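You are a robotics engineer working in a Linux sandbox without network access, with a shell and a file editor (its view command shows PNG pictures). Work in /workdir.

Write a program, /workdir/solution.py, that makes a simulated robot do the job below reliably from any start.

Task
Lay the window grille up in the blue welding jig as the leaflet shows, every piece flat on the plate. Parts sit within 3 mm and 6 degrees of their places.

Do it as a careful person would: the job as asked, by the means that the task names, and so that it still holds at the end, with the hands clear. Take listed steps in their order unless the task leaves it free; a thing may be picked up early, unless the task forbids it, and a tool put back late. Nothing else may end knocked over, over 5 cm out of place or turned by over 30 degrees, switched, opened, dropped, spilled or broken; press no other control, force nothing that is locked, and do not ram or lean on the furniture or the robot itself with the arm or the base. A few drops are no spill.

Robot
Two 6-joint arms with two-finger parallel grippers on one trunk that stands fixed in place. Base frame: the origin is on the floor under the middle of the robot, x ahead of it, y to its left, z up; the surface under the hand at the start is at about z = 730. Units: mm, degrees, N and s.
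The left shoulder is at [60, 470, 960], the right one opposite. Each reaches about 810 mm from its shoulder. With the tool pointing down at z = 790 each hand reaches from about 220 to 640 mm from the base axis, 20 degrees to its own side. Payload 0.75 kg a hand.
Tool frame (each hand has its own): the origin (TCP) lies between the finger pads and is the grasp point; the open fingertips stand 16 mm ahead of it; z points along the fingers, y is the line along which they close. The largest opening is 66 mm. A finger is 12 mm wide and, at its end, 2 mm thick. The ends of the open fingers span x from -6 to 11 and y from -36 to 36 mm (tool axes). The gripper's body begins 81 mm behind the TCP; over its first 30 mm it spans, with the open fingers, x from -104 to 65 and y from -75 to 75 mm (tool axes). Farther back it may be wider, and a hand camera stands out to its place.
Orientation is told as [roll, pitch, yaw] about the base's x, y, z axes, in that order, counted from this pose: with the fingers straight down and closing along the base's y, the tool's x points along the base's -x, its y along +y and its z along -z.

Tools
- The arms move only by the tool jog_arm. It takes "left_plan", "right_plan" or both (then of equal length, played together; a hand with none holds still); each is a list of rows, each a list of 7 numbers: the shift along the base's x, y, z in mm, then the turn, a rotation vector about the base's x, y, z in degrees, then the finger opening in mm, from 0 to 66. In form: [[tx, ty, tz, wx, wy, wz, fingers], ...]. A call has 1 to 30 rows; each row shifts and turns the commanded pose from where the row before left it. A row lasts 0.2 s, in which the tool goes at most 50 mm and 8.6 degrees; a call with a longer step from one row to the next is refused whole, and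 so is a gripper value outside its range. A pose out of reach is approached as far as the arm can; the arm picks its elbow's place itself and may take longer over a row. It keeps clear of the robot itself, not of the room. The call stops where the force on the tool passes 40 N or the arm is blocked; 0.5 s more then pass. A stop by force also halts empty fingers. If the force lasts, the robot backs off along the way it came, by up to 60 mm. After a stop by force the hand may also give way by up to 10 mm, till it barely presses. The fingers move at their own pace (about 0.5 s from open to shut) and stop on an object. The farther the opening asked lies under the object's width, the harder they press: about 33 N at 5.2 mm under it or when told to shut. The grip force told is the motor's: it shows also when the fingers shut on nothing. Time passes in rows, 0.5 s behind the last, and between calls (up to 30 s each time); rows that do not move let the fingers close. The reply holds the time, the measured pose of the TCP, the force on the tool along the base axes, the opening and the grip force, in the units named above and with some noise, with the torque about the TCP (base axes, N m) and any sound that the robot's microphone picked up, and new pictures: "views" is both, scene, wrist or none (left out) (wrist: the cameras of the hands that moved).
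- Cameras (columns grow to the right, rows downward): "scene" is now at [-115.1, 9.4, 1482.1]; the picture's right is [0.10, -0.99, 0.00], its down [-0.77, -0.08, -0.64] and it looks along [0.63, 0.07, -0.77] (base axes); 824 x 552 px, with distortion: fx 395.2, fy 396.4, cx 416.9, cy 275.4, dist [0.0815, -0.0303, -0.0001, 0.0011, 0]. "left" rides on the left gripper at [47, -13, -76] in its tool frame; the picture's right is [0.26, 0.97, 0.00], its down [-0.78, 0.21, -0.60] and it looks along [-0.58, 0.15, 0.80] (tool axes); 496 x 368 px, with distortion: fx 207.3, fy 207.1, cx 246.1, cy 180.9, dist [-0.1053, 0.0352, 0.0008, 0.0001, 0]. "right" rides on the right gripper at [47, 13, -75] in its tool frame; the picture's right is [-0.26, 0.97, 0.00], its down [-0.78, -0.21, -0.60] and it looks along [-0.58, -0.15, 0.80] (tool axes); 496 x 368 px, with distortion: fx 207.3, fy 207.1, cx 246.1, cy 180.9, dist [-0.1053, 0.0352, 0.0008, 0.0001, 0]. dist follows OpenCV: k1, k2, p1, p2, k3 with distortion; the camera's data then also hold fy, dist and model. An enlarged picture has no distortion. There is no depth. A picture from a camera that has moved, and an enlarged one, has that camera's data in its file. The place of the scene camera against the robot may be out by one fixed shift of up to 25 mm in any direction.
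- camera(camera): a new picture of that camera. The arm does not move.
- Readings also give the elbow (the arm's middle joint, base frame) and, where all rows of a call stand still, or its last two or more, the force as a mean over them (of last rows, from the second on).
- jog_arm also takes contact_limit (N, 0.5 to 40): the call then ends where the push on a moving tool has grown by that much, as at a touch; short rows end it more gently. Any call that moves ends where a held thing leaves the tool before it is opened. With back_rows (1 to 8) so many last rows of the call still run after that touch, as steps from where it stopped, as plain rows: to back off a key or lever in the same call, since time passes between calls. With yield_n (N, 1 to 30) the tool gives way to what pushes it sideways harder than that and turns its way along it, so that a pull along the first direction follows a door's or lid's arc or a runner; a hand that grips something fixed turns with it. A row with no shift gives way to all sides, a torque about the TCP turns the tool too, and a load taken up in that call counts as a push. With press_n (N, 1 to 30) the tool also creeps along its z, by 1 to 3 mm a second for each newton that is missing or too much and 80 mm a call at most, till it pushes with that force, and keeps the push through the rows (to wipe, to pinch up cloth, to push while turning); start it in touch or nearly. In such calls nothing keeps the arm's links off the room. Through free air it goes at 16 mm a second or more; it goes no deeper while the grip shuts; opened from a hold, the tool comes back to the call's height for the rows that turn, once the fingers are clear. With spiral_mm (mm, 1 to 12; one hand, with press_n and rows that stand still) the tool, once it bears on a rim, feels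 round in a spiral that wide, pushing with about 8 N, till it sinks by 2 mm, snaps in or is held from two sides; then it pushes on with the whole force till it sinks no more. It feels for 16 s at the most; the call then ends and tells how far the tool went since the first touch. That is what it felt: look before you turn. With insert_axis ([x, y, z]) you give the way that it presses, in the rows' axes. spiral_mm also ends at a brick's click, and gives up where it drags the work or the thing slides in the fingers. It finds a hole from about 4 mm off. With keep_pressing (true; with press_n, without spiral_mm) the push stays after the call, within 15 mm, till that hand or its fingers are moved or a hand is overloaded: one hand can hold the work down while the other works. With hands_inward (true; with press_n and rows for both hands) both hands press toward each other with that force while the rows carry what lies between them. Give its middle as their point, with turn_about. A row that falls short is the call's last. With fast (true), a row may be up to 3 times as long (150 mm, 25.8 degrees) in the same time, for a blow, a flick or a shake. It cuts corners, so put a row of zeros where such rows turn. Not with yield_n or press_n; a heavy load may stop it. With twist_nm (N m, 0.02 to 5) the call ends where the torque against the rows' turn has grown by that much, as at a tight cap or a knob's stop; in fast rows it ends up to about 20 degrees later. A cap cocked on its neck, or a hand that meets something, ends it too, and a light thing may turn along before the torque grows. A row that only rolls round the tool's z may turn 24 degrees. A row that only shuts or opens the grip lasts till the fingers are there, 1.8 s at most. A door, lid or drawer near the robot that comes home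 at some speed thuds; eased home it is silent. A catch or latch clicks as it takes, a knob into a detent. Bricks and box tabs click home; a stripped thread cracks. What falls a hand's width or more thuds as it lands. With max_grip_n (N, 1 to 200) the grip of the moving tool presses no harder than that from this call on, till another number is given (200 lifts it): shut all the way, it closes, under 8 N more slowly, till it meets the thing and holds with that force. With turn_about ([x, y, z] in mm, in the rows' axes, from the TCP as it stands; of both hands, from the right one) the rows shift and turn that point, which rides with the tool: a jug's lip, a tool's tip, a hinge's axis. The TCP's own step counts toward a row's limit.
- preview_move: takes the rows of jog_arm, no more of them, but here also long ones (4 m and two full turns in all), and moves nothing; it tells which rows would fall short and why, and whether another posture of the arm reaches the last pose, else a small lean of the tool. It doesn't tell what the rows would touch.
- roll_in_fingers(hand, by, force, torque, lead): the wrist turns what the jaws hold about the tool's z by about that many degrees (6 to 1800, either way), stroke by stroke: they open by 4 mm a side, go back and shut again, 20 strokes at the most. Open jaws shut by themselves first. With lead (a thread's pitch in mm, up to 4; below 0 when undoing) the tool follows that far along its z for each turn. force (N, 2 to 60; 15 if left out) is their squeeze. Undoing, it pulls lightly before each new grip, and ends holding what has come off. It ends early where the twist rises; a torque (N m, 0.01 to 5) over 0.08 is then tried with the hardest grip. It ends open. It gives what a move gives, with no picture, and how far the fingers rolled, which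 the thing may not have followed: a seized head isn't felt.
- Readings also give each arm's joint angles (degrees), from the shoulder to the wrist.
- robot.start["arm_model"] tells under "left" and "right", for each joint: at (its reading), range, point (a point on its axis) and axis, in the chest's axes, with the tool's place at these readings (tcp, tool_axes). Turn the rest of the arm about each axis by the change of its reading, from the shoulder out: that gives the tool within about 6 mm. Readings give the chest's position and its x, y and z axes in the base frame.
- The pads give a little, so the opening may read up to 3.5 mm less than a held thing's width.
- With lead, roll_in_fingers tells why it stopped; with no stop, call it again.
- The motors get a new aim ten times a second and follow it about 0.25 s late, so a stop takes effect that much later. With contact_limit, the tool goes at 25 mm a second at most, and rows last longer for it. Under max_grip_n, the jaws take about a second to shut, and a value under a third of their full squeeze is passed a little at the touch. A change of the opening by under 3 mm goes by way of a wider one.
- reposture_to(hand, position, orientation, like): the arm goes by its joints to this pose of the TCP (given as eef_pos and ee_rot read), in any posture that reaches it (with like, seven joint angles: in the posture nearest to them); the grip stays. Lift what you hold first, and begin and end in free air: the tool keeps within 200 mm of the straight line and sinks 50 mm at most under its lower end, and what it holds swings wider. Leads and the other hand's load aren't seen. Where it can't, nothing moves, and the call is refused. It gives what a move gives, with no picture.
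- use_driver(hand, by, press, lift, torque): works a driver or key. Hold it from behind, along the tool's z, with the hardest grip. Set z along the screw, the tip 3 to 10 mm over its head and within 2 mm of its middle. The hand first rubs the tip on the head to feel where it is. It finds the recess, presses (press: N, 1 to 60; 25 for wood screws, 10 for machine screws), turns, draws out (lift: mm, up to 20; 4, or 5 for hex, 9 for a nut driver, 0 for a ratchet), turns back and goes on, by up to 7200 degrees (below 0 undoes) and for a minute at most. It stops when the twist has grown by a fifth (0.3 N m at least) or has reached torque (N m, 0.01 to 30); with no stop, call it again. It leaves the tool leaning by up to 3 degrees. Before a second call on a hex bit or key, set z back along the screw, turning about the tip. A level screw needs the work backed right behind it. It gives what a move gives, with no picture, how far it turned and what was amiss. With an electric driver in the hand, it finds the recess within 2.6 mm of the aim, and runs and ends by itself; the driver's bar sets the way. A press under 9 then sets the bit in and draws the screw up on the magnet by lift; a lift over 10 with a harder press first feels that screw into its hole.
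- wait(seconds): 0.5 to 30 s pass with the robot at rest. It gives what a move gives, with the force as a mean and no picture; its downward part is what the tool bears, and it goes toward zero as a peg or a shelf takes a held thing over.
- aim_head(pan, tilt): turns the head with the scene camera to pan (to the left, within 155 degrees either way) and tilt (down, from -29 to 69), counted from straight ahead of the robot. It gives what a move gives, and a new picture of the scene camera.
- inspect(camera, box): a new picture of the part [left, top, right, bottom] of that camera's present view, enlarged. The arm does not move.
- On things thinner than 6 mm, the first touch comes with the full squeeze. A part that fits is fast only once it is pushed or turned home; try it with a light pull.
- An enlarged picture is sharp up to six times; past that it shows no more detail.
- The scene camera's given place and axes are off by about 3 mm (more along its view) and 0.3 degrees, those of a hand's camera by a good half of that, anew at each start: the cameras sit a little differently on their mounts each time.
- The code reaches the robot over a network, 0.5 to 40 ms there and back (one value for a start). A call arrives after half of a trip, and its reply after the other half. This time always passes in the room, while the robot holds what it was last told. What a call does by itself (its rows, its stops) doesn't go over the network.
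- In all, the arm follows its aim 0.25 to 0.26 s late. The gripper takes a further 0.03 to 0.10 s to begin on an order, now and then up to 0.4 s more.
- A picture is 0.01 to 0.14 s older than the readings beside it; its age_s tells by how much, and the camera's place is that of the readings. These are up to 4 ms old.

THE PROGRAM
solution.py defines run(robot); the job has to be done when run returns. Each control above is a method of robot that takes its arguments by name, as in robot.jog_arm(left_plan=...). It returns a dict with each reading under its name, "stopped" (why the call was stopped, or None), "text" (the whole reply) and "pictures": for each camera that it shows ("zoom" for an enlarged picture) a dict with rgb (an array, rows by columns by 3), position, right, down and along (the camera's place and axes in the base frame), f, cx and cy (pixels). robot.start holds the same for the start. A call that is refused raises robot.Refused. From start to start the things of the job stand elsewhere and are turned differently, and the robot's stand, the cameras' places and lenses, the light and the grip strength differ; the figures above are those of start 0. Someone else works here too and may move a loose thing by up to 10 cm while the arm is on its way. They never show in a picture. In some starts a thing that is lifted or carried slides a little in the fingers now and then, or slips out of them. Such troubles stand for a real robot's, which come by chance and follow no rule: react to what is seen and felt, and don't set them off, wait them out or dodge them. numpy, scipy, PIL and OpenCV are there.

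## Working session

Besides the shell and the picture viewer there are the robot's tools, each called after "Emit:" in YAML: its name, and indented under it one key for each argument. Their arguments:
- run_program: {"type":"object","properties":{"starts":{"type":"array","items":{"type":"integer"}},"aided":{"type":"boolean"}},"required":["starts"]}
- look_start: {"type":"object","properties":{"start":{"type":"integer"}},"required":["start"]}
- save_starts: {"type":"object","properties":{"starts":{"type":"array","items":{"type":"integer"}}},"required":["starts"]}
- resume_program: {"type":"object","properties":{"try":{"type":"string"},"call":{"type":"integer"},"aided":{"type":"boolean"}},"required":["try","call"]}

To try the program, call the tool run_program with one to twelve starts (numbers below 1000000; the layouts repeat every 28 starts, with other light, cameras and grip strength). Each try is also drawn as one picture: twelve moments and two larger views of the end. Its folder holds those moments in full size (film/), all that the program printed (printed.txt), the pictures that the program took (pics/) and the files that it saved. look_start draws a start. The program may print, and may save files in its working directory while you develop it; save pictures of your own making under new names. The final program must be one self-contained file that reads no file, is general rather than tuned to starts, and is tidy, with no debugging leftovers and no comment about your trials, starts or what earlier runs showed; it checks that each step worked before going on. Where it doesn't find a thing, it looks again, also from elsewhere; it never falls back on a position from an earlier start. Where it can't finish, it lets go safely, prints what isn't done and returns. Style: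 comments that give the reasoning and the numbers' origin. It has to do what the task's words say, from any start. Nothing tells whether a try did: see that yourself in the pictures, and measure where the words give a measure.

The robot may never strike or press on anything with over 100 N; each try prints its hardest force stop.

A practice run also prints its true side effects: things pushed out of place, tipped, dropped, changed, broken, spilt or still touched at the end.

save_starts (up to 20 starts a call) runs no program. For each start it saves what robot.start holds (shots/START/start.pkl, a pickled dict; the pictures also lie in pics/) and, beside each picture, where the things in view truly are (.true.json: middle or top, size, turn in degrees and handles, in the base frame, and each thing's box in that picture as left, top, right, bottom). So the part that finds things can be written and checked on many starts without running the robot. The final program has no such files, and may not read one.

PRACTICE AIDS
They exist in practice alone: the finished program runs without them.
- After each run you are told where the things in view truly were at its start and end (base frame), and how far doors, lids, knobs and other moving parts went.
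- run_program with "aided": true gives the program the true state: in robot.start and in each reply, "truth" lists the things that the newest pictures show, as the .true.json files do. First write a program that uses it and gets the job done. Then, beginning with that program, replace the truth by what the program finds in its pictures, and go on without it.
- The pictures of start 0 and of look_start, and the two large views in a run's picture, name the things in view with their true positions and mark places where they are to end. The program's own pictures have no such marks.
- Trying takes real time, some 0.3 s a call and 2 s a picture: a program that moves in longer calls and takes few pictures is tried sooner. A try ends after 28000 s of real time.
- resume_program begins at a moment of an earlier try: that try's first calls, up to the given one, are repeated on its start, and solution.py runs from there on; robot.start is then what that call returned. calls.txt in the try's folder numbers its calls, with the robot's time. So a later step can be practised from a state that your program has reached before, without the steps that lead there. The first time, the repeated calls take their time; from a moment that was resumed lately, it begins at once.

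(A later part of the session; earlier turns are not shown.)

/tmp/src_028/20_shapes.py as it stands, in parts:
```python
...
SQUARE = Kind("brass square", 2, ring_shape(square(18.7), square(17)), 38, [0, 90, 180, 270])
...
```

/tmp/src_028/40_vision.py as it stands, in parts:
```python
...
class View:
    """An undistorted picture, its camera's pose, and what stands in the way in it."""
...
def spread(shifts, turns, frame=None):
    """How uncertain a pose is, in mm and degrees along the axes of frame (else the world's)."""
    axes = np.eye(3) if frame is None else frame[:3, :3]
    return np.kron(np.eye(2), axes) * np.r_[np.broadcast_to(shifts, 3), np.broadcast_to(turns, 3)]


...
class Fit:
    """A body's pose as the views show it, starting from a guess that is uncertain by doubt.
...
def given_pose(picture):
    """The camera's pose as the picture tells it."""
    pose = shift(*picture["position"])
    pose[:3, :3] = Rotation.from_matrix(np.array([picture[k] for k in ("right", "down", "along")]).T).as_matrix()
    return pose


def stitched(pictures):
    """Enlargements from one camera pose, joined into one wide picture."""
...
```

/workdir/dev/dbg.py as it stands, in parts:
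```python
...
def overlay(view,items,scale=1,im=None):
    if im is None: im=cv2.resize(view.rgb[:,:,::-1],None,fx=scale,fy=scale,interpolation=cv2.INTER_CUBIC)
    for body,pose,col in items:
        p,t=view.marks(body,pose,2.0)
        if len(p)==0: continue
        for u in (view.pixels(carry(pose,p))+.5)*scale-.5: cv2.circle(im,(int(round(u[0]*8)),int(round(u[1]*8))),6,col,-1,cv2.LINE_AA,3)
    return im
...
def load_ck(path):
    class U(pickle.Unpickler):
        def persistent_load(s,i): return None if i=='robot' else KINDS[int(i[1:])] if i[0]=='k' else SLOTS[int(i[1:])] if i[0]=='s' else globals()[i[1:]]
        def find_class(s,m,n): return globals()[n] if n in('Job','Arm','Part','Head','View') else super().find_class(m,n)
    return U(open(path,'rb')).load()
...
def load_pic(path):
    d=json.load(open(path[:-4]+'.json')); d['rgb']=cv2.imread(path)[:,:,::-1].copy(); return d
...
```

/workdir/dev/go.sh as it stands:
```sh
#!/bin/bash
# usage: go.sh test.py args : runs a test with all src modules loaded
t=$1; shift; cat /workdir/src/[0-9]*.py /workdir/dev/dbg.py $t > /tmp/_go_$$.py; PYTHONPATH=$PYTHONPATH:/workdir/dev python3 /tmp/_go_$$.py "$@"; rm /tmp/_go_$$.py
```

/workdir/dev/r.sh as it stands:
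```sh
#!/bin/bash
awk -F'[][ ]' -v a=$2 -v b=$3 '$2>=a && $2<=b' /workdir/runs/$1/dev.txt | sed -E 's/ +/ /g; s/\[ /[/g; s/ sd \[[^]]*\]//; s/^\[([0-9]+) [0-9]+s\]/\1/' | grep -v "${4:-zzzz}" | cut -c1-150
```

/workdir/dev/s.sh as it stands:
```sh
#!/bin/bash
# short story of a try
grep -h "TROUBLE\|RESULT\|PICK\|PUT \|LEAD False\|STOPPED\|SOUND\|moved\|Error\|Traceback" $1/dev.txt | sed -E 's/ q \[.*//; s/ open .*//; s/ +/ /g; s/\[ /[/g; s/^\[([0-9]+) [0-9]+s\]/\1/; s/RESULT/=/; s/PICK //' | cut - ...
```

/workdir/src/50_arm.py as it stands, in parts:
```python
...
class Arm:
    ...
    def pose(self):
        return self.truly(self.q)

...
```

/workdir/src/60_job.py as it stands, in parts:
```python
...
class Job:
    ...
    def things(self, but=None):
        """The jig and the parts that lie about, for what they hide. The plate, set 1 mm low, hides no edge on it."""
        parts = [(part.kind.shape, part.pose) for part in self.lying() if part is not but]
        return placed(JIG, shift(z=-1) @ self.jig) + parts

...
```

Emit:
run_program:
  starts: [107,108,109,110,111]

```text
start 107: the program ran to its end; ended at 1287 s after 792 calls; force stops 0; side effects: none; picture: runs/031_start107/film.png
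truly, at the start (base frame, mm): welding jig middle [578.0, 10.0, 754.0], turned -90.0 degrees; long mitred tube middle [733.0, 292.0, 752.0], turned 86.0 degrees; long mitred tube middle [495.0, 332.0, 752.0], turned 72.0 degrees; short mitred tube middle [568.0, 307.0, 752.0], turned -90.0 degrees; short mitred tube middle [393.0, 201.0, 752.0], turned -78.0 degrees; square-cut tube middle [628.0, 246.0, 752.0], turned -109.0 degrees; square-cut tube middle [333.0, 258.0, 740.0], turned -91.0 degrees; round hoop middle [331.0, -300.0, 740.0], turned -155.0 degrees; round hoop middle [504.0, -320.0, 752.0], turned 26.0 degrees; round hoop middle [707.0, -270.0, 752.0], turned -22.0 degrees; round hoop middle [585.0, -408.0, 752.0], turned -147.0 degrees; brass square middle [422.0, -210.0, 752.0], turned 102.0 degrees; brass square middle [321.0, -180.0, 740.0], turned 154.0 degrees; brass oval middle [352.0, 11.0, 749.0], turned -152.0 degrees; brass oval middle [724.0, -364.0, 752.0], turned -164.0 degrees; white job board middle [563.0, 10.0, 736.0], turned -90.0 degrees
truly, at the end (base frame, mm): welding jig middle [575.0, 10.0, 754.0], turned -90.0 degrees; long mitred tube middle [664.0, 9.0, 764.0], turned -90.0 degrees; long mitred tube middle [486.0, 10.0, 764.0], turned 90.0 degrees; short mitred tube middle [575.0, -100.0, 764.0], turned 179.0 degrees; short mitred tube middle [574.0, 119.0, 764.0], turned 0.0 degrees; square-cut tube middle [574.0, -27.0, 764.0], turned 0.0 degrees; square-cut tube middle [575.0, 46.0, 764.0], turned 180.0 degrees; round hoop middle [627.0, -64.0, 764.0], turned 127.0 degrees; round hoop middle [521.0, -63.0, 764.0], turned 38.0 degrees; round hoop middle [628.0, 83.0, 764.0], turned 15.0 degrees; round hoop middle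 [522.0, 83.0, 764.0], turned -77.0 degrees; brass square middle [575.0, -64.0, 764.0], turned 134.0 degrees; brass square middle [574.0, 82.0, 764.0], turned 44.0 degrees; brass oval middle [535.0, 9.0, 764.0], turned -91.0 degrees; brass oval middle [615.0, 10.0, 764.0], turned 90.0 degrees; cloth middle [402.0, -561.0, 741.0], its own corners [[429.0, -601.0, 731.0], [463.0, -502.0, 731.0], [326.0, -480.0, 731.0], [337.0, -621.0, 733.0]], 54% lying open
Trouble: the round hoop is not under the hand
The grille is laid up.
calls 792 time 1286 real 1733

start 108: the program ran to its end; ended at 919 s after 363 calls; force stops 0; side effects: none; picture: runs/031_start108/film.png
truly, at the start (base frame, mm): welding jig middle [628.0, -105.0, 754.0], turned -89.0 degrees; long mitred tube middle [699.0, 231.0, 752.0], turned 95.0 degrees; long mitred tube middle [345.0, 152.0, 748.0], turned -105.0 degrees; short mitred tube middle [568.0, 207.0, 752.0], turned -90.0 degrees; short mitred tube middle [413.0, 207.0, 752.0], turned -90.0 degrees; square-cut tube middle [620.0, 207.0, 752.0], turned -90.0 degrees; square-cut tube middle [501.0, 300.0, 752.0], turned -66.0 degrees; round hoop middle [517.0, -484.0, 752.0], turned -142.0 degrees; round hoop middle [582.0, -321.0, 752.0], turned 152.0 degrees; round hoop middle [715.0, -348.0, 752.0], turned 110.0 degrees; round hoop middle [348.0, -412.0, 747.0], turned 73.0 degrees; brass square middle [399.0, -285.0, 752.0], turned -78.0 degrees; brass square middle [579.0, -406.0, 752.0], turned 169.0 degrees; brass oval middle [349.0, -101.0, 749.0], turned 106.0 degrees; brass oval middle [623.0, -561.0, 740.0], turned -4.0 degrees; white job board middle [563.0, -90.0, 736.0], turned -90.0 degrees
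truly, at the end (base frame, mm): welding jig middle [627.0, -105.0, 754.0], turned -89.0 degrees; long mitred tube middle [699.0, 231.0, 752.0], turned 95.0 degrees; long mitred tube middle [321.0, 310.0, 740.0], turned -104.0 degrees; short mitred tube middle [550.0, 440.0, 740.0], turned -29.0 degrees; short mitred tube middle [477.0, 432.0, 740.0], turned -29.0 degrees; square-cut tube middle [620.0, 207.0, 752.0], turned -90.0 degrees; square-cut tube middle [501.0, 300.0, 752.0], turned -66.0 degrees; round hoop middle [517.0, -484.0, 752.0], turned -142.0 degrees; round hoop middle [582.0, -321.0, 752.0], turned 152.0 degrees; round hoop middle [715.0, -348.0, 752.0], turned 111.0 degrees; round hoop middle [348.0, -412.0, 747.0], turned 73.0 degrees; brass square middle [399.0, -287.0, 752.0], turned -78.0 degrees; brass square middle [579.0, -406.0, 752.0], turned 169.0 degrees; brass oval middle [415.0, -272.0, 764.0], turned 90.0 degrees; brass oval middle [623.0, -561.0, 740.0], turned -4.0 degrees; cloth middle [402.0, -661.0, 741.0], its own corners [[429.0, -701.0, 731.0], [463.0, -602.0, 731.0], [326.0, -580.0, 731.0], [337.0, -721.0, 733.0]], 54% lying open
Trouble: no hand can get at a brass square
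Trouble: no hand can get at a brass square
Trouble: no hand can get at a brass square
Trouble: no hand can get at a brass square
Trouble: no hand can get at a brass square
Trouble: no hand can get at a brass square
Trouble: no hand can get at a brass square
Trouble: no hand can get at a brass square
Trouble: no hand can get at a brass square
Trouble: no hand can get at a brass square
Trouble: no hand can get at a brass square
Trouble: no hand can get at a brass square
Trouble: no hand can get at a brass square
Trouble: no hand can get at a brass square
Trouble: no hand can get at a brass square
Trouble: no hand can get at a brass square
Trouble: no hand can get at a brass square
Trouble: no hand can get at a brass square
Trouble: no hand can get at a brass square
Not done: a long mitred tube is not in its place; a long mitred tube is not in its place; a short mitred tube is not in its place; a short mitred tube is not in its place; a square-cut tube is not in its place; a square-cut tube is not in its place; a brass square is not in its place; a brass square is not in its place; a round hoop is not in its place; a round hoop is not in its place; a round hoop is not in its place; a round hoop is not in its place; a brass oval is not in its place; a brass oval is not in its place
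calls 363 time 918 real 1540

start 109: the program ran to its end; ended at 1091 s after 674 calls; force stops 0; side effects: none; picture: runs/031_start109/film.png
truly, at the start (base frame, mm): welding jig middle [578.0, 10.0, 754.0], turned -90.0 degrees; long mitred tube middle [715.0, 376.0, 752.0], turned -123.0 degrees; long mitred tube middle [463.0, 307.0, 752.0], turned -90.0 degrees; short mitred tube middle [568.0, 307.0, 752.0], turned -90.0 degrees; short mitred tube middle [413.0, 307.0, 752.0], turned -90.0 degrees; square-cut tube middle [517.0, 271.0, 752.0], turned -85.0 degrees; square-cut tube middle [376.0, 295.0, 752.0], turned 94.0 degrees; round hoop middle [350.0, 19.0, 748.0], turned 150.0 degrees; round hoop middle [527.0, -430.0, 749.0], turned 78.0 degrees; round hoop middle [647.0, -280.0, 752.0], turned -120.0 degrees; round hoop middle [402.0, -105.0, 752.0], turned -69.0 degrees; brass square middle [354.0, -341.0, 748.0], turned -90.0 degrees; brass square middle [322.0, -224.0, 740.0], turned 31.0 degrees; brass oval middle [539.0, -295.0, 752.0], turned 90.0 degrees; brass oval middle [743.0, -310.0, 752.0], turned -93.0 degrees; white job board middle [563.0, 10.0, 736.0], turned -90.0 degrees
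truly, at the end (base frame, mm): welding jig middle [577.0, 11.0, 754.0], turned -90.0 degrees; long mitred tube middle [666.0, 10.0, 764.0], turned -90.0 degrees; long mitred tube middle [487.0, 11.0, 764.0], turned 90.0 degrees; short mitred tube middle [576.0, 120.0, 764.0], turned 0.0 degrees; short mitred tube middle [576.0, -99.0, 764.0], turned -180.0 degrees; square-cut tube middle [577.0, 47.0, 764.0], turned 180.0 degrees; square-cut tube middle [577.0, -26.0, 764.0], turned 0.0 degrees; round hoop middle [524.0, 83.0, 764.0], turned 164.0 degrees; round hoop middle [629.0, -63.0, 764.0], turned 150.0 degrees; round hoop middle [629.0, 83.0, 764.0], turned -102.0 degrees; round hoop middle [524.0, -63.0, 764.0], turned -35.0 degrees; brass square middle [577.0, 83.0, 764.0], turned 136.0 degrees; brass square middle [577.0, -63.0, 764.0], turned 45.0 degrees; brass oval middle [538.0, 11.0, 764.0], turned 89.0 degrees; brass oval middle [617.0, 10.0, 764.0], turned -91.0 degrees; cloth middle [402.0, -561.0, 741.0], its own corners [[429.0, -601.0, 731.0], [463.0, -502.0, 731.0], [326.0, -480.0, 731.0], [337.0, -621.0, 733.0]], 54% lying open
The grille is laid up.
calls 674 time 1088 real 1548

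start 110: the program ran to its end; ended at 1035 s after 661 calls; force stops 0; side effects: none; picture: runs/031_start110/film.png
truly, at the start (base frame, mm): welding jig middle [587.0, -49.0, 754.0], turned -7.0 degrees; long mitred tube middle [694.0, 290.0, 752.0], turned -102.0 degrees; long mitred tube middle [320.0, 244.0, 740.0], turned 103.0 degrees; short mitred tube middle [521.0, 334.0, 752.0], turned 95.0 degrees; short mitred tube middle [420.0, 281.0, 752.0], turned -111.0 degrees; square-cut tube middle [620.0, 257.0, 752.0], turned -90.0 degrees; square-cut tube middle [338.0, 38.0, 747.0], turned 114.0 degrees; round hoop middle [500.0, -383.0, 752.0], turned 109.0 degrees; round hoop middle [750.0, -341.0, 752.0], turned -178.0 degrees; round hoop middle [677.0, -232.0, 752.0], turned 86.0 degrees; round hoop middle [580.0, -355.0, 752.0], turned -178.0 degrees; brass square middle [589.0, -259.0, 752.0], turned 9.0 degrees; brass square middle [392.0, -350.0, 752.0], turned 13.0 degrees; brass oval middle [321.0, -136.0, 740.0], turned 32.0 degrees; brass oval middle [630.0, -503.0, 746.0], turned -163.0 degrees; white job board middle [563.0, -40.0, 736.0], turned -90.0 degrees
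truly, at the end (base frame, mm): welding jig middle [582.0, -47.0, 754.0], turned -7.0 degrees; long mitred tube middle [572.0, -136.0, 764.0], turned 173.0 degrees; long mitred tube middle [592.0, 41.0, 764.0], turned -7.0 degrees; short mitred tube middle [691.0, -60.0, 764.0], turned -97.0 degrees; short mitred tube middle [473.0, -35.0, 764.0], turned 83.0 degrees; square-cut tube middle [619.0, -52.0, 764.0], turned -97.0 degrees; square-cut tube middle [546.0, -42.0, 764.0], turned -97.0 degrees; round hoop middle [503.0, -91.0, 764.0], turned 95.0 degrees; round hoop middle [515.0, 13.0, 764.0], turned -91.0 degrees; round hoop middle [661.0, -3.0, 764.0], turned 106.0 degrees; round hoop middle [649.0, -109.0, 764.0], turned -158.0 degrees; brass square middle [654.0, -57.0, 764.0], turned 38.0 degrees; brass square middle [509.0, -38.0, 764.0], turned 38.0 degrees; brass oval middle [577.0, -87.0, 764.0], turned -8.0 degrees; brass oval middle [587.0, -9.0, 764.0], turned -8.0 degrees; cloth middle [402.0, -611.0, 741.0], its own corners [[429.0, -651.0, 731.0], [463.0, -552.0, 731.0], [326.0, -530.0, 731.0], [337.0, -671.0, 733.0]], 54% lying open
The grille is laid up.
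calls 661 time 1032 real 1502

start 111: the program ran to its end; ended at 1309 s after 783 calls; force stops 0; side effects: none; picture: runs/031_start111/film.png
truly, at the start (base frame, mm): welding jig middle [578.0, 10.0, 754.0], turned -90.0 degrees; long mitred tube middle [673.0, 307.0, 752.0], turned -90.0 degrees; long mitred tube middle [465.0, 324.0, 752.0], turned -97.0 degrees; short mitred tube middle [571.0, 276.0, 752.0], turned -97.0 degrees; short mitred tube middle [315.0, 236.0, 740.0], turned 105.0 degrees; square-cut tube middle [731.0, 371.0, 752.0], turned 90.0 degrees; square-cut tube middle [515.0, 307.0, 752.0], turned -90.0 degrees; round hoop middle [406.0, 130.0, 752.0], turned 3.0 degrees; round hoop middle [538.0, -357.0, 752.0], turned 130.0 degrees; round hoop middle [670.0, -189.0, 752.0], turned -102.0 degrees; round hoop middle [393.0, -381.0, 752.0], turned 157.0 degrees; brass square middle [489.0, -205.0, 752.0], turned 70.0 degrees; brass square middle [616.0, -268.0, 752.0], turned -123.0 degrees; brass oval middle [400.0, -10.0, 752.0], turned -26.0 degrees; brass oval middle [664.0, -368.0, 752.0], turned -162.0 degrees; white job board middle [563.0, 10.0, 736.0], turned -90.0 degrees
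truly, at the end (base frame, mm): welding jig middle [575.0, 9.0, 754.0], turned -90.0 degrees; long mitred tube middle [664.0, 8.0, 764.0], turned -90.0 degrees; long mitred tube middle [485.0, 10.0, 764.0], turned 90.0 degrees; short mitred tube middle [574.0, -100.0, 764.0], turned -180.0 degrees; short mitred tube middle [574.0, 119.0, 764.0], turned 0.0 degrees; square-cut tube middle [574.0, -27.0, 764.0], turned -180.0 degrees; square-cut tube middle [574.0, 46.0, 764.0], turned -180.0 degrees; round hoop middle [521.0, 82.0, 764.0], turned -28.0 degrees; round hoop middle [628.0, -64.0, 764.0], turned 158.0 degrees; round hoop middle [628.0, 83.0, 764.0], turned -78.0 degrees; round hoop middle [523.0, -64.0, 764.0], turned 159.0 degrees; brass square middle [575.0, -64.0, 764.0], turned 136.0 degrees; brass square middle [573.0, 83.0, 764.0], turned -132.0 degrees; brass oval middle [536.0, 10.0, 764.0], turned -89.0 degrees; brass oval middle [615.0, 9.0, 764.0], turned 91.0 degrees; cloth middle [402.0, -561.0, 741.0], its own corners [[429.0, -601.0, 731.0], [463.0, -502.0, 731.0], [326.0, -480.0, 731.0], [337.0, -621.0, 733.0]], 54% lying open
Trouble: the short mitred tube does not show in the hand
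The grille is laid up.
calls 783 time 1307 real 1740
```

```bash
cd /workdir && dev/s.sh runs/031_start108 230 | head -40; dev/r.sh 031_start108 0 215 "travel\|jig: hand" | awk '/PICK.*OVAL/{p=1} p' | head -50; ls runs/031_start108/ | tr '\n' ' ' | cut -c1-900
```

```text
38 left SHORT(413,198,769 y-90 t0) roll 0 lean 5 w20
56 PUT SHORT(478,425,756 y-29 t0)
65 left SHORT(568,198,769 y-90 t0) roll 0 lean 5 w20
83 PUT SHORT(553,432,756 y-29 t0)
93 left LONG(344,144,765 y-105 t15) roll 0 lean 5 w20
110 PUT LONG(320,299,756 y-104 t0)
119 right OVAL(348,-110,766 y-161 t15) roll 0 lean 5 w52
136 PUT OVAL(415,-284,768 y-179 t0)
145 TROUBLE no hand can get at a brass square
152 TROUBLE no hand can get at a brass square
159 TROUBLE no hand can get at a brass square
166 TROUBLE no hand can get at a brass square
173 TROUBLE no hand can get at a brass square
180 TROUBLE no hand can get at a brass square
187 TROUBLE no hand can get at a brass square
194 TROUBLE no hand can get at a brass square
201 TROUBLE no hand can get at a brass square
208 TROUBLE no hand can get at a brass square
215 TROUBLE no hand can get at a brass square
222 TROUBLE no hand can get at a brass square
229 TROUBLE no hand can get at a brass square
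236 TROUBLE no hand can get at a brass square
243 TROUBLE no hand can get at a brass square
250 TROUBLE no hand can get at a brass square
257 TROUBLE no hand can get at a brass square
264 TROUBLE no hand can get at a brass square
271 TROUBLE no hand can get at a brass square
278 RAKE right OVAL(736,-215,812 y-90 t43) slant 54 pull [-138.7 -37.2] tip [-8.8 23.9 21.0]
316 moved [426.5 -10.4 770.4 0.2 0.1 90.8]
352 moved [626.1 -113.2 770.4 0.2 0.1 92.0]
119 PICK right OVAL(348,-110,766 y-161 t15) roll 0 lean 5 w52 open 66 tip [0.0 0.0 0.0] q [57.3 48.5 83.3 -14.2 43.2 47.9]
121 fit before grasp s [73] seen 582 d [0.6 -0.3 -0.8 -0.2 -0.4 -0.7] #9
122 slide 1 miss [0.5 1.2 0.6 0.2 -0.0 0.1] F [-5.2 -8.3 2.7] w 66.2
123 slide 1 miss [-0.8 -0.3 0.0 -0.0 0.2 0.1] F [-4.0 -5.7 2.0] w 66.2
124 slide 1 miss [-0.1 -1.0 -0.7 -0.3 0.0 0.0] F [0.8 1.6 3.3] w 66.2
125 slide 1 miss [0.1 0.6 0.3 0.1 -0.1 0.1] F [-1.9 -1.0 2.7] w 66.2
126 slide 1 miss [-0.7 0.7 0.3 0.2 0.1 0.2] F [0.2 -0.1 2.8] w 66.2
127 slide 1 miss [0.6 0.4 -0.1 0.2 -0.2 -0.1] F [-0.5 -1.3 3.0] w 66.2
128 fingers 0 -> 51.1 grip 26.7
130 fit grasp s [69] seen 559 d [-0.4 0.1 0.9 0.8 0.7 -0.5] #10
130 tip in part [0.5 0.2 -0.7] roll -0.9 lean 4.5
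130 PUTTING right roll -1
132 fit grasp s [73] seen 555 d [-0.0 0.0 -0.1 0.1 -0.2 -0.1] #11
132 tip in part [0.5 0.2 -0.6] roll -1.0 lean 4.7
133 slide 1 miss [-3.3 -1.2 -8.4 -0.4 0.8 -0.0] F [-4.5 -3.5 16.8] w 52.3
134 slide 1 miss [-5.4 -2.0 -9.2 -0.5 1.2 -0.2] F [0.0 -0.6 28.0] w 53.5
135 fingers 66.0 -> 66.3 grip 0.0
136 PUT OVAL(415,-284,768 y-179 t0)
145 survey jig [628.7 -114.2 770.4 0.1 0.1 91.3] 13 LONG(698,222,769 y95 t0) BAR(620,198,769 y90 t0) BAR(501,291,769 y114 t0) HOOP(582,-330,769 y-19 t
145 slots [24 13 11 14 5 6 5 5 8 1 9 4 3 1]
145 checkpoint
145 TROUBLE no hand can get at a brass square
145 fit last s [36] seen 423 d [4.1 -2.0 0.7 -0.3 -5.5 -0.7] #12
152 survey jig [628.7 -114.2 770.4 0.1 0.1 91.3] 13 LONG(698,222,769 y95 t0) BAR(619,198,769 y90 t0) BAR(501,291,769 y114 t0) HOOP(582,-330,769 y-19 t
152 slots [23 16 13 12 5 4 5 5 8 1 9 3 3 1]
152 checkpoint
152 TROUBLE no hand can get at a brass square
152 fit last s [30] seen 450 d [1.8 1.0 0.1 -1.7 2.3 3.6] #13
159 survey jig [628.7 -114.2 770.4 0.1 0.1 91.3] 13 LONG(698,222,769 y95 t0) BAR(619,198,769 y90 t0) BAR(501,291,769 y114 t0) HOOP(582,-330,769 y-19 t
159 slots [23 12 13 12 6 5 5 5 8 2 9 2 3 1]
159 checkpoint
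159 TROUBLE no hand can get at a brass square
159 fit last s [25] seen 522 d [3.2 -2.8 0.5 2.7 1.7 -1.5] #14
166 survey jig [628.7 -114.2 770.4 0.1 0.1 91.3] 13 LONG(698,222,769 y95 t0) BAR(619,198,769 y90 t0) BAR(501,291,769 y114 t0) HOOP(582,-330,769 y-19 t
166 slots [23 12 12 13 6 4 5 5 8 1 9 4 3 1]
166 checkpoint
166 TROUBLE no hand can get at a brass square
166 fit last s [32] seen 299 d [-4.1 6.8 -0.9 -2.0 -4.1 -1.7] #15
173 survey jig [628.7 -114.2 770.4 0.1 0.1 91.3] 13 LONG(698,222,769 y95 t0) BAR(619,198,769 y90 t0) BAR(500,291,769 y114 t0) HOOP(582,-330,769 y-19 t
173 slots [24 9 12 15 6 4 5 5 8 2 9 4 3 1]
173 checkpoint
173 TROUBLE no hand can get at a brass square
173 fit last s [45] seen 415 d [6.5 0.0 0.9 -1.7 -10.4 -1.4] #16
180 survey jig [628.7 -114.2 770.4 0.1 0.1 91.3] 13 LONG(698,222,769 y95 t0) BAR(619,198,769 y90 t0) BAR(500,291,769 y114 t0) HOOP(582,-330,769 y-19 t
180 slots [24 14 13 14 4 4 5 5 9 1 9 4 3 1]
180 checkpoint
180 TROUBLE no hand can get at a brass square
180 fit last s [29] seen 459 d [2.6 -0.6 0.2 -2.8 1.3 0.2] #17
187 survey jig [628.7 -114.2 770.4 0.1 0.1 91.3] 13 LONG(698,222,769 y95 t0) BAR(619,198,769 y90 t0) BAR(500,291,769 y114 t0) HOOP(582,-330,769 y-19 t
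187 slots [23 17 11 16 4 4 5 5 9 1 9 3 3 1]
calls.txt ck119.pkl ck145.pkl ck152.pkl ck159.pkl ck166.pkl ck173.pkl ck180.pkl ck187.pkl ck194.pkl ck201.pkl ck208.pkl ck215.pkl ck222.pkl ck229.pkl ck236.pkl ck243.pkl ck250.pkl ck257.pkl ck264.pkl ck271.pkl ck278.pkl ck296.pkl ck328.pkl ck38.pkl ck65.pkl ck93.pkl dev.txt f000.jpg f000.pkl f001.jpg f001.pkl f002.jpg f002.pkl f003.jpg f003.pkl f004.jpg f004.pkl f005.jpg f005.pkl f006.jpg f006.pkl f007.jpg f007.pkl f008.jpg f008.pkl f009.jpg f009.pkl f010.jpg f010.pkl f011.jpg f011.pkl f012.jpg f012.pkl f013.jpg f013.pkl f014.jpg f014.pkl f015.jpg f015.pkl f016.jpg f016.pkl f017.jpg f017.pkl f018.jpg f018.pkl f019.jpg f019.pkl f020.jpg f020.pkl f021.jpg f021.pkl f022.jpg f022.pkl f023.jpg f023.pkl f024.jpg f024.pkl f025.jpg f025.pkl f026.jpg f026.pkl f027.jpg f027.pkl f028.jpg f028.pkl f029.jpg f029.pkl f030.jpg f030.pkl f031.jpg f031.pkl f032.jpg f032.pkl f033.jpg f033.pkl f034.jpg f034
```

```bash
cd /workdir && grep "survey jig" runs/031_start108/dev.txt | sed -E 's/ +/ /g; s/(LONG|SHORT|BAR)\([^)]*\) //g' | sed -n '1p;4p;5p;6p;23p;24p;25p' | cut -c1-330; ls runs/031_start108/pics | sed -n '1,200p' | grep png | tr '\n' ' ' | cut -c1-1500
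```

```text
[10 5s] survey jig [ 628.8 -114.2 770.4 0.0 0.0 91.3] 14 OVAL(348,-110,766 y-161 t15) HOOP(582,-330,768 y-19 t0) HOOP(347,-422,764 y147 t18) OVAL(623,-571,756 y85 t0) SQUARE(579,-415,768 y-12 t0) HOOP(715,-357,768 y100 t0) HOOP(517,-494,768 y78 t0) SQUARE(399,-295,768 y-169 t0) empty 14
[119 258s] survey jig [ 628.7 -114.2 770.4 0.1 0.0 91.3] 14 OVAL(348,-110,766 y-161 t15) HOOP(582,-330,769 y-19 t0) HOOP(347,-422,764 y147 t18) OVAL(623,-571,756 y86 t1) SQUARE(579,-415,768 y-12 t0) HOOP(715,-357,768 y100 t0) HOOP(517,-494,769 y78 t0) SQUARE(767,-223,774 y102 t38) empty 14
[145 301s] survey jig [ 628.7 -114.2 770.4 0.1 0.1 91.3] 13 HOOP(582,-330,769 y-19 t0) HOOP(347,-422,764 y147 t18) OVAL(623,-571,756 y86 t1) SQUARE(579,-415,768 y-12 t0) HOOP(715,-357,768 y100 t0) HOOP(517,-494,769 y78 t0) SQUARE(767,-223,774 y102 t38) empty 14
[152 301s] survey jig [ 628.7 -114.2 770.4 0.1 0.1 91.3] 13 HOOP(582,-330,769 y-19 t0) HOOP(347,-422,764 y147 t18) OVAL(623,-571,756 y86 t1) SQUARE(579,-415,768 y-11 t0) HOOP(715,-357,768 y100 t0) HOOP(517,-494,769 y78 t0) SQUARE(767,-223,774 y102 t38) empty 14
[271 301s] survey jig [ 628.7 -114.2 770.4 0.2 0.1 91.3] 13 HOOP(582,-330,769 y-19 t1) HOOP(347,-421,765 y147 t18) OVAL(624,-571,756 y85 t1) SQUARE(579,-415,768 y-11 t1) HOOP(715,-357,768 y100 t0) HOOP(517,-494,769 y79 t0) SQUARE(767,-223,774 y102 t38) empty 14
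[278 301s] survey jig [ 628.7 -114.2 770.4 0.2 0.1 91.3] 14 HOOP(582,-330,769 y-19 t1) HOOP(347,-421,765 y147 t18) OVAL(624,-571,756 y85 t1) SQUARE(579,-415,768 y-11 t1) HOOP(715,-357,768 y100 t0) HOOP(517,-494,769 y79 t0) SQUARE(767,-223,774 y102 t38) OVAL(736,-215,812 y-90 t43) empty 14
[296 773s] survey jig [ 628.7 -114.2 770.4 0.2 0.1 91.3] 14 HOOP(582,-330,769 y-19 t1) HOOP(347,-421,765 y147 t18) OVAL(624,-571,756 y85 t1) SQUARE(580,-415,768 y-11 t1) HOOP(715,-357,768 y100 t0) HOOP(517,-493,769 y79 t0) OVAL(736,-218,812 y-90 t43) SQUARE(399,-297,768 y13 t0) empty 14
000_left.png 000_right.png 000_scene.png 003_scene.png 004_zoom.png 005_zoom.png 006_zoom.png 007_zoom.png 008_zoom.png 009_zoom.png 010_zoom.png 013_zoom.png 015_zoom.png 018_zoom.png 021_zoom.png 023_zoom.png 026_zoom.png 033_zoom.png 036_zoom.png 039_zoom.png 043_zoom.png 046_zoom.png 048_zoom.png 054_zoom.png 055_zoom.png 063_zoom.png 065_zoom.png 073_zoom.png 074_zoom.png 075_zoom.png 076_zoom.png 077_zoom.png 078_zoom.png 079_zoom.png 084_zoom.png 085_zoom.png 094_zoom.png 096_zoom.png 106_zoom.png 107_zoom.png 108_zoom.png 109_zoom.png 110_zoom.png 111_zoom.png 112_zoom.png 115_zoom.png 116_zoom.png 124_zoom.png 127_zoom.png 134_zoom.png 135_zoom.png 136_zoom.png 137_zoom.png 138_zoom.png 139_zoom.png 140_zoom.png 144_zoom.png 153_zoom.png 155_zoom.png 163_zoom.png 164_zoom.png 165_zoom.png 166_zoom.png 167_zoom.png 168_zoom.png 169_zoom.png 170_zoom.png 172_zoom.png 173_zoom.png 174_zoom.png 175_zoom.png 176_zoom.png 177_zoom.png 178_zoom.png 180_zoom.png 181_zoom.png 182_zoom.png 183_zoom.png 184_zoom.png 185_zoom.png 186_zoom.png 188_zoom.png 189_zoom.png 190_zoom.png 191_zoom.png 192_zoom.png 193_zoom.png 194_zoom.png 196_zoom.png 197_zoom.png 198_zoom.png 199_zoom.png 200_zoom.png 201_zoom.png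 202_zoom.png 204_zoom.png 205_zoom.png 206_zoom.png 207_zoom.png 208_zoom.png 
```

```bash
cd /workdir && grep "survey jig" runs/031_start108/dev.txt | sed -n '1,4p' | grep -o "^\[[0-9]*\|SQUARE([^)]*)" | tr '\n' ' '; cat > dev/t12.py <<'EOF'
run='runs/031_start108'
def sv(nums):
    P=stitched([load_pic(run+'/pics/%03d_zoom.png'%n) for n in nums]); return View(P,given_pose(P))
j=load_ck(run+'/ck65.pkl'); j2=load_ck(run+'/ck119.pkl')
ims=[]
for nums in (range(73,79),range(106,112),range(134,140),range(163,169)):
    v=sv(nums); v.pose=j.head.pose
    for p in [p for p in j.parts if p.kind is SQUARE]+[p for p in j2.parts if p.kind is SQUARE and p.pose[0,3]>700]:
        v.cover=j.things(but=p)
        fs=[Fit(p.kind.body,p.pose,spread((1.5,1.5,0.3),(0.1,0.1,1.5)),[v]) for _ in range(3)]
        print(nums,p.pose[:3,3],[round(f.support,2) for f in fs],fs[0].seen)
    ims.append(overlay(v,[(p.kind.body,p.pose,(0,0,255)) for p in j2.parts if p.kind is SQUARE]))
print(ims[0].shape)
h,w=ims[0].shape[:2]
cv2.imwrite('/tmp/a.jpg',np.hstack([ims[2][:,w//2:],ims[3][:,w//2:]]))
EOF
dev/go.sh dev/t12.py; sed -n '/^def worth/,/^def rough_jig/p' src/45_finding.py
```

```text
[10 SQUARE(579,-415,768 y-12 t0) SQUARE(399,-295,768 y-169 t0) [65 SQUARE(579,-415,768 y-11 t0) SQUARE(767,-222,774 y102 t38) [93 SQUARE(579,-415,768 y-11 t0) SQUARE(767,-223,774 y102 t38) [119 SQUARE(579,-415,768 y-12 t0) SQUARE(767,-223,774 y102 t38) range(73, 79) [ 579.24 -415.29  768.45] [np.float64(0.66), np.float64(0.66), np.float64(0.66)] 395.8263255520027
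range(73, 79) [ 767.10 -222.43  773.93] [np.float64(0.74), np.float64(0.74), np.float64(0.74)] 278.02087151866857
range(73, 79) [ 767.05 -222.62  773.94] [np.float64(0.0), np.float64(0.0), np.float64(0.0)] 0.0
range(106, 112) [ 579.24 -415.29  768.45] [np.float64(0.66), np.float64(0.67), np.float64(0.67)] 395.8263255520027
range(106, 112) [ 767.10 -222.43  773.93] [np.float64(0.74), np.float64(0.74), np.float64(0.74)] 278.02087151866857
range(106, 112) [ 767.05 -222.62  773.94] [np.float64(0.0), np.float64(0.0), np.float64(0.0)] 0.0
range(134, 140) [ 579.24 -415.29  768.45] [np.float64(0.66), np.float64(0.66), np.float64(0.66)] 395.8263255520027
range(134, 140) [ 767.10 -222.43  773.93] [np.float64(0.74), np.float64(0.74), np.float64(0.75)] 278.02087151866857
range(134, 140) [ 767.05 -222.62  773.94] [np.float64(0.0), np.float64(0.0), np.float64(0.0)] 0.0
range(163, 169) [ 579.24 -415.29  768.45] [np.float64(0.65), np.float64(0.66), np.float64(0.66)] 395.8263255520027
range(163, 169) [ 767.10 -222.43  773.93] [np.float64(0.74), np.float64(0.74), np.float64(0.74)] 278.02087151866857
range(163, 169) [ 767.05 -222.62  773.94] [np.float64(0.0), np.float64(0.0), np.float64(0.0)] 0.0
(734, 2265, 3)
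def worth(fit):
    """Edge found counts for a sighting and edge missed against it, so a part beats a piece of itself."""
    return (fit.support - 0.45) * fit.seen


def sightings(view, kind, ground, region, rolls):
    """Fits of one kind of part wherever it might lie, rolled over by each of these angles."""
    fits = []
    for lying in [turn(x=roll) for roll in rolls]:
        rest = resting(ground, carry(lying, kind.shape.points))
        batches = [guesses(view, kind.body, rest, lying, 12000, region) for _ in range(2 if kind.is_round else 5)]
        poses, scores = map(np.concatenate, zip(*batches))
        # A ring seen edge on would match any pair of lines.
        edge_on = (abs((unit(view.pose[:3, 3] - poses[:, :3, 3]) * poses[:, :3, 2]).sum(1)) < 0.25) & (not kind.is_tube)
        ends = carry(poses, np.outer([-1, 1], [kind.shape.radius, 0, 0]))
        likely = (scores > 0.4) & within_reach(poses[:, :3, 3]) & ~edge_on & ground.spans(ends).all(1)
        level = abs((poses @ inv(lying))[:, 2, 2]) > 0.9999
        # Near an edge a level and a leaning guess can look alike, so both get their chance.
        for some, count, doubt in ((likely & level, 10, LYING), (likely & ~level, 7, LEANING)):
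            for pose in distinct(poses[some], scores[some], count, (max(kind.shape.radius * 0.7, 14), 14)):
                fits.append(Fit(kind.body, pose, doubt, [view]))
    return fits


def chosen(options, wanted, taken, least):
    """The best sightings that overlap neither each other nor what is taken, as many of a kind as wanted."""
    found = []
    for kind, fit in sorted(options, key=lambda option: -worth(option[1])):
        if (fit.support > least and fit.seen > 250 and sum(other is kind for other, _ in found) < wanted[kind]
                and not any(overlap(kind, fit.pose, *other) for other in taken + found)):
            found.append((kind, fit.pose))
    return found


def find_bench(view, table_z):
    """The jig and the board. Also sets the view's camera level, which its given pose is not quite."""
    guess = rough_jig(view, table_z + 2 * SLAB)
    if guess is None:
        return None
    fits = [Fit(JIG, guess @ turn(z=angle), spread((5, 5, 8), (0.4, 0.4, 1.5)), [view]) for angle in (0, 90)]
    fit = max(fits, key=lambda fit: fit.support)
    if fit.support < 0.5:
        return None
    jig = fit.pose
    poses, scores = guesses(view, BOARD, lambda poses: shift(z=jig[2, 3] - SLAB) @ poses, np.eye(4), 30000)
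    fits = []
    for _ in range(2):
        under_jig = (abs(carry(inv(poses), jig[None, :3, 3])[:, 0, :2]) < BOARD_HALF).all(1)
        fits += [Fit(BOARD, pose, spread((4, 4, 2), (0.3, 0.3, 0.7)), [view])
                 for pose in distinct(poses[under_jig], scores[under_jig], 4, (12, 8))]
        if not fits or max(map(worth, fits)) < 100:
            return None
        # Its long edges may match while its ends do not, so it is also tried all along its length.
        board = max(fits, key=worth).pose
        poses = board @ np.array([shift(x) for x in range(-300, 300, 2)])
        scores = view.match(*view.marks(BOARD, board, 5), poses, 5)
    for _ in range(2):
        # Jig and board as one body span most of the picture and fix the camera's tilt and height well.
        jig, board = levelled(jig, jig[2, 3]), levelled(board, jig[2, 3] - SLAB)
        both = Fit(JIG + placed(BOARD, inv(jig) @ board), jig, spread(4, 0.4), [view], search=False).pose
        view.pose = levelled(both, both[2, 3]) @ inv(both) @ view.pose
        board = levelled(levelled(both, 0) @ inv(jig) @ board, both[2, 3] - SLAB)
        flat = spread((2, 2, 0.01), (0.01, 0.01, 0.3))
        jig = Fit(JIG, levelled(both, both[2, 3]), flat, [view], search=False).pose
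        board = Fit(BOARD, board, flat, [view], search=False).pose
    return jig, board


class Head:
    """The scene camera. It stays in one pose, and that pose defines the world."""

    def __init__(self, robot, pan, tilt_down):
        self.robot = robot
        lens = robot.aim_head(pan=pan, tilt=tilt_down)["pictures"]["scene"]
        self.told = self.pose = given_pose(lens)
        self.size = np.array(lens["rgb"].shape[1::-1])
        self.f, self.centre, self.bulge = lens["f"], np.array([lens["cx"], lens["cy"]]), lens.get("dist", (0, 0))[:2]

    def span(self, points):
        """The corners of the box that holds these points in the camera's own, distorted picture."""
        local = carry(inv(self.told), points)
        flat = local[:, :2] / local[:, 2:]
        square_radius = np.minimum((flat ** 2).sum(1, keepdims=True), 2.5)
        pixels = flat * (1 + square_radius * (self.bulge[0] + square_radius * self.bulge[1])) * self.f + self.centre
        return pixels.min(0), pixels.max(0)

    def enlarged(self, middle, size):
        corner = np.clip(middle - size / 2, 0, self.size - size)
        return self.robot.inspect(camera="scene", box=[int(v) for v in (*corner, *corner + size)])["pictures"]["zoom"]

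    def look(self, points, cover):
        """A view round these points; it is sharp up to six times."""
        low, high = self.span(points)
        share = np.clip(((high - low + 16) / self.size).max(), 1 / 6, 1)
        return View(self.enlarged((low + high) / 2, self.size * share), self.pose, cover)

    def survey(self):
        """All of the bench that the arms can reach, in six overlapping enlargements."""
        low, high = self.span(corners((220, 890), (-650, 620), [740]))
        size = self.size * min(max((high - low) / self.size / (2.8, 1.9)), 1)
        middles = itertools.product(*(np.linspace(low[k] + size[k] / 2, high[k] - size[k] / 2, 3 - k) for k in (0, 1)))
        return View(stitched([self.enlarged(np.array(middle), size) for middle in middles]), self.pose)
```

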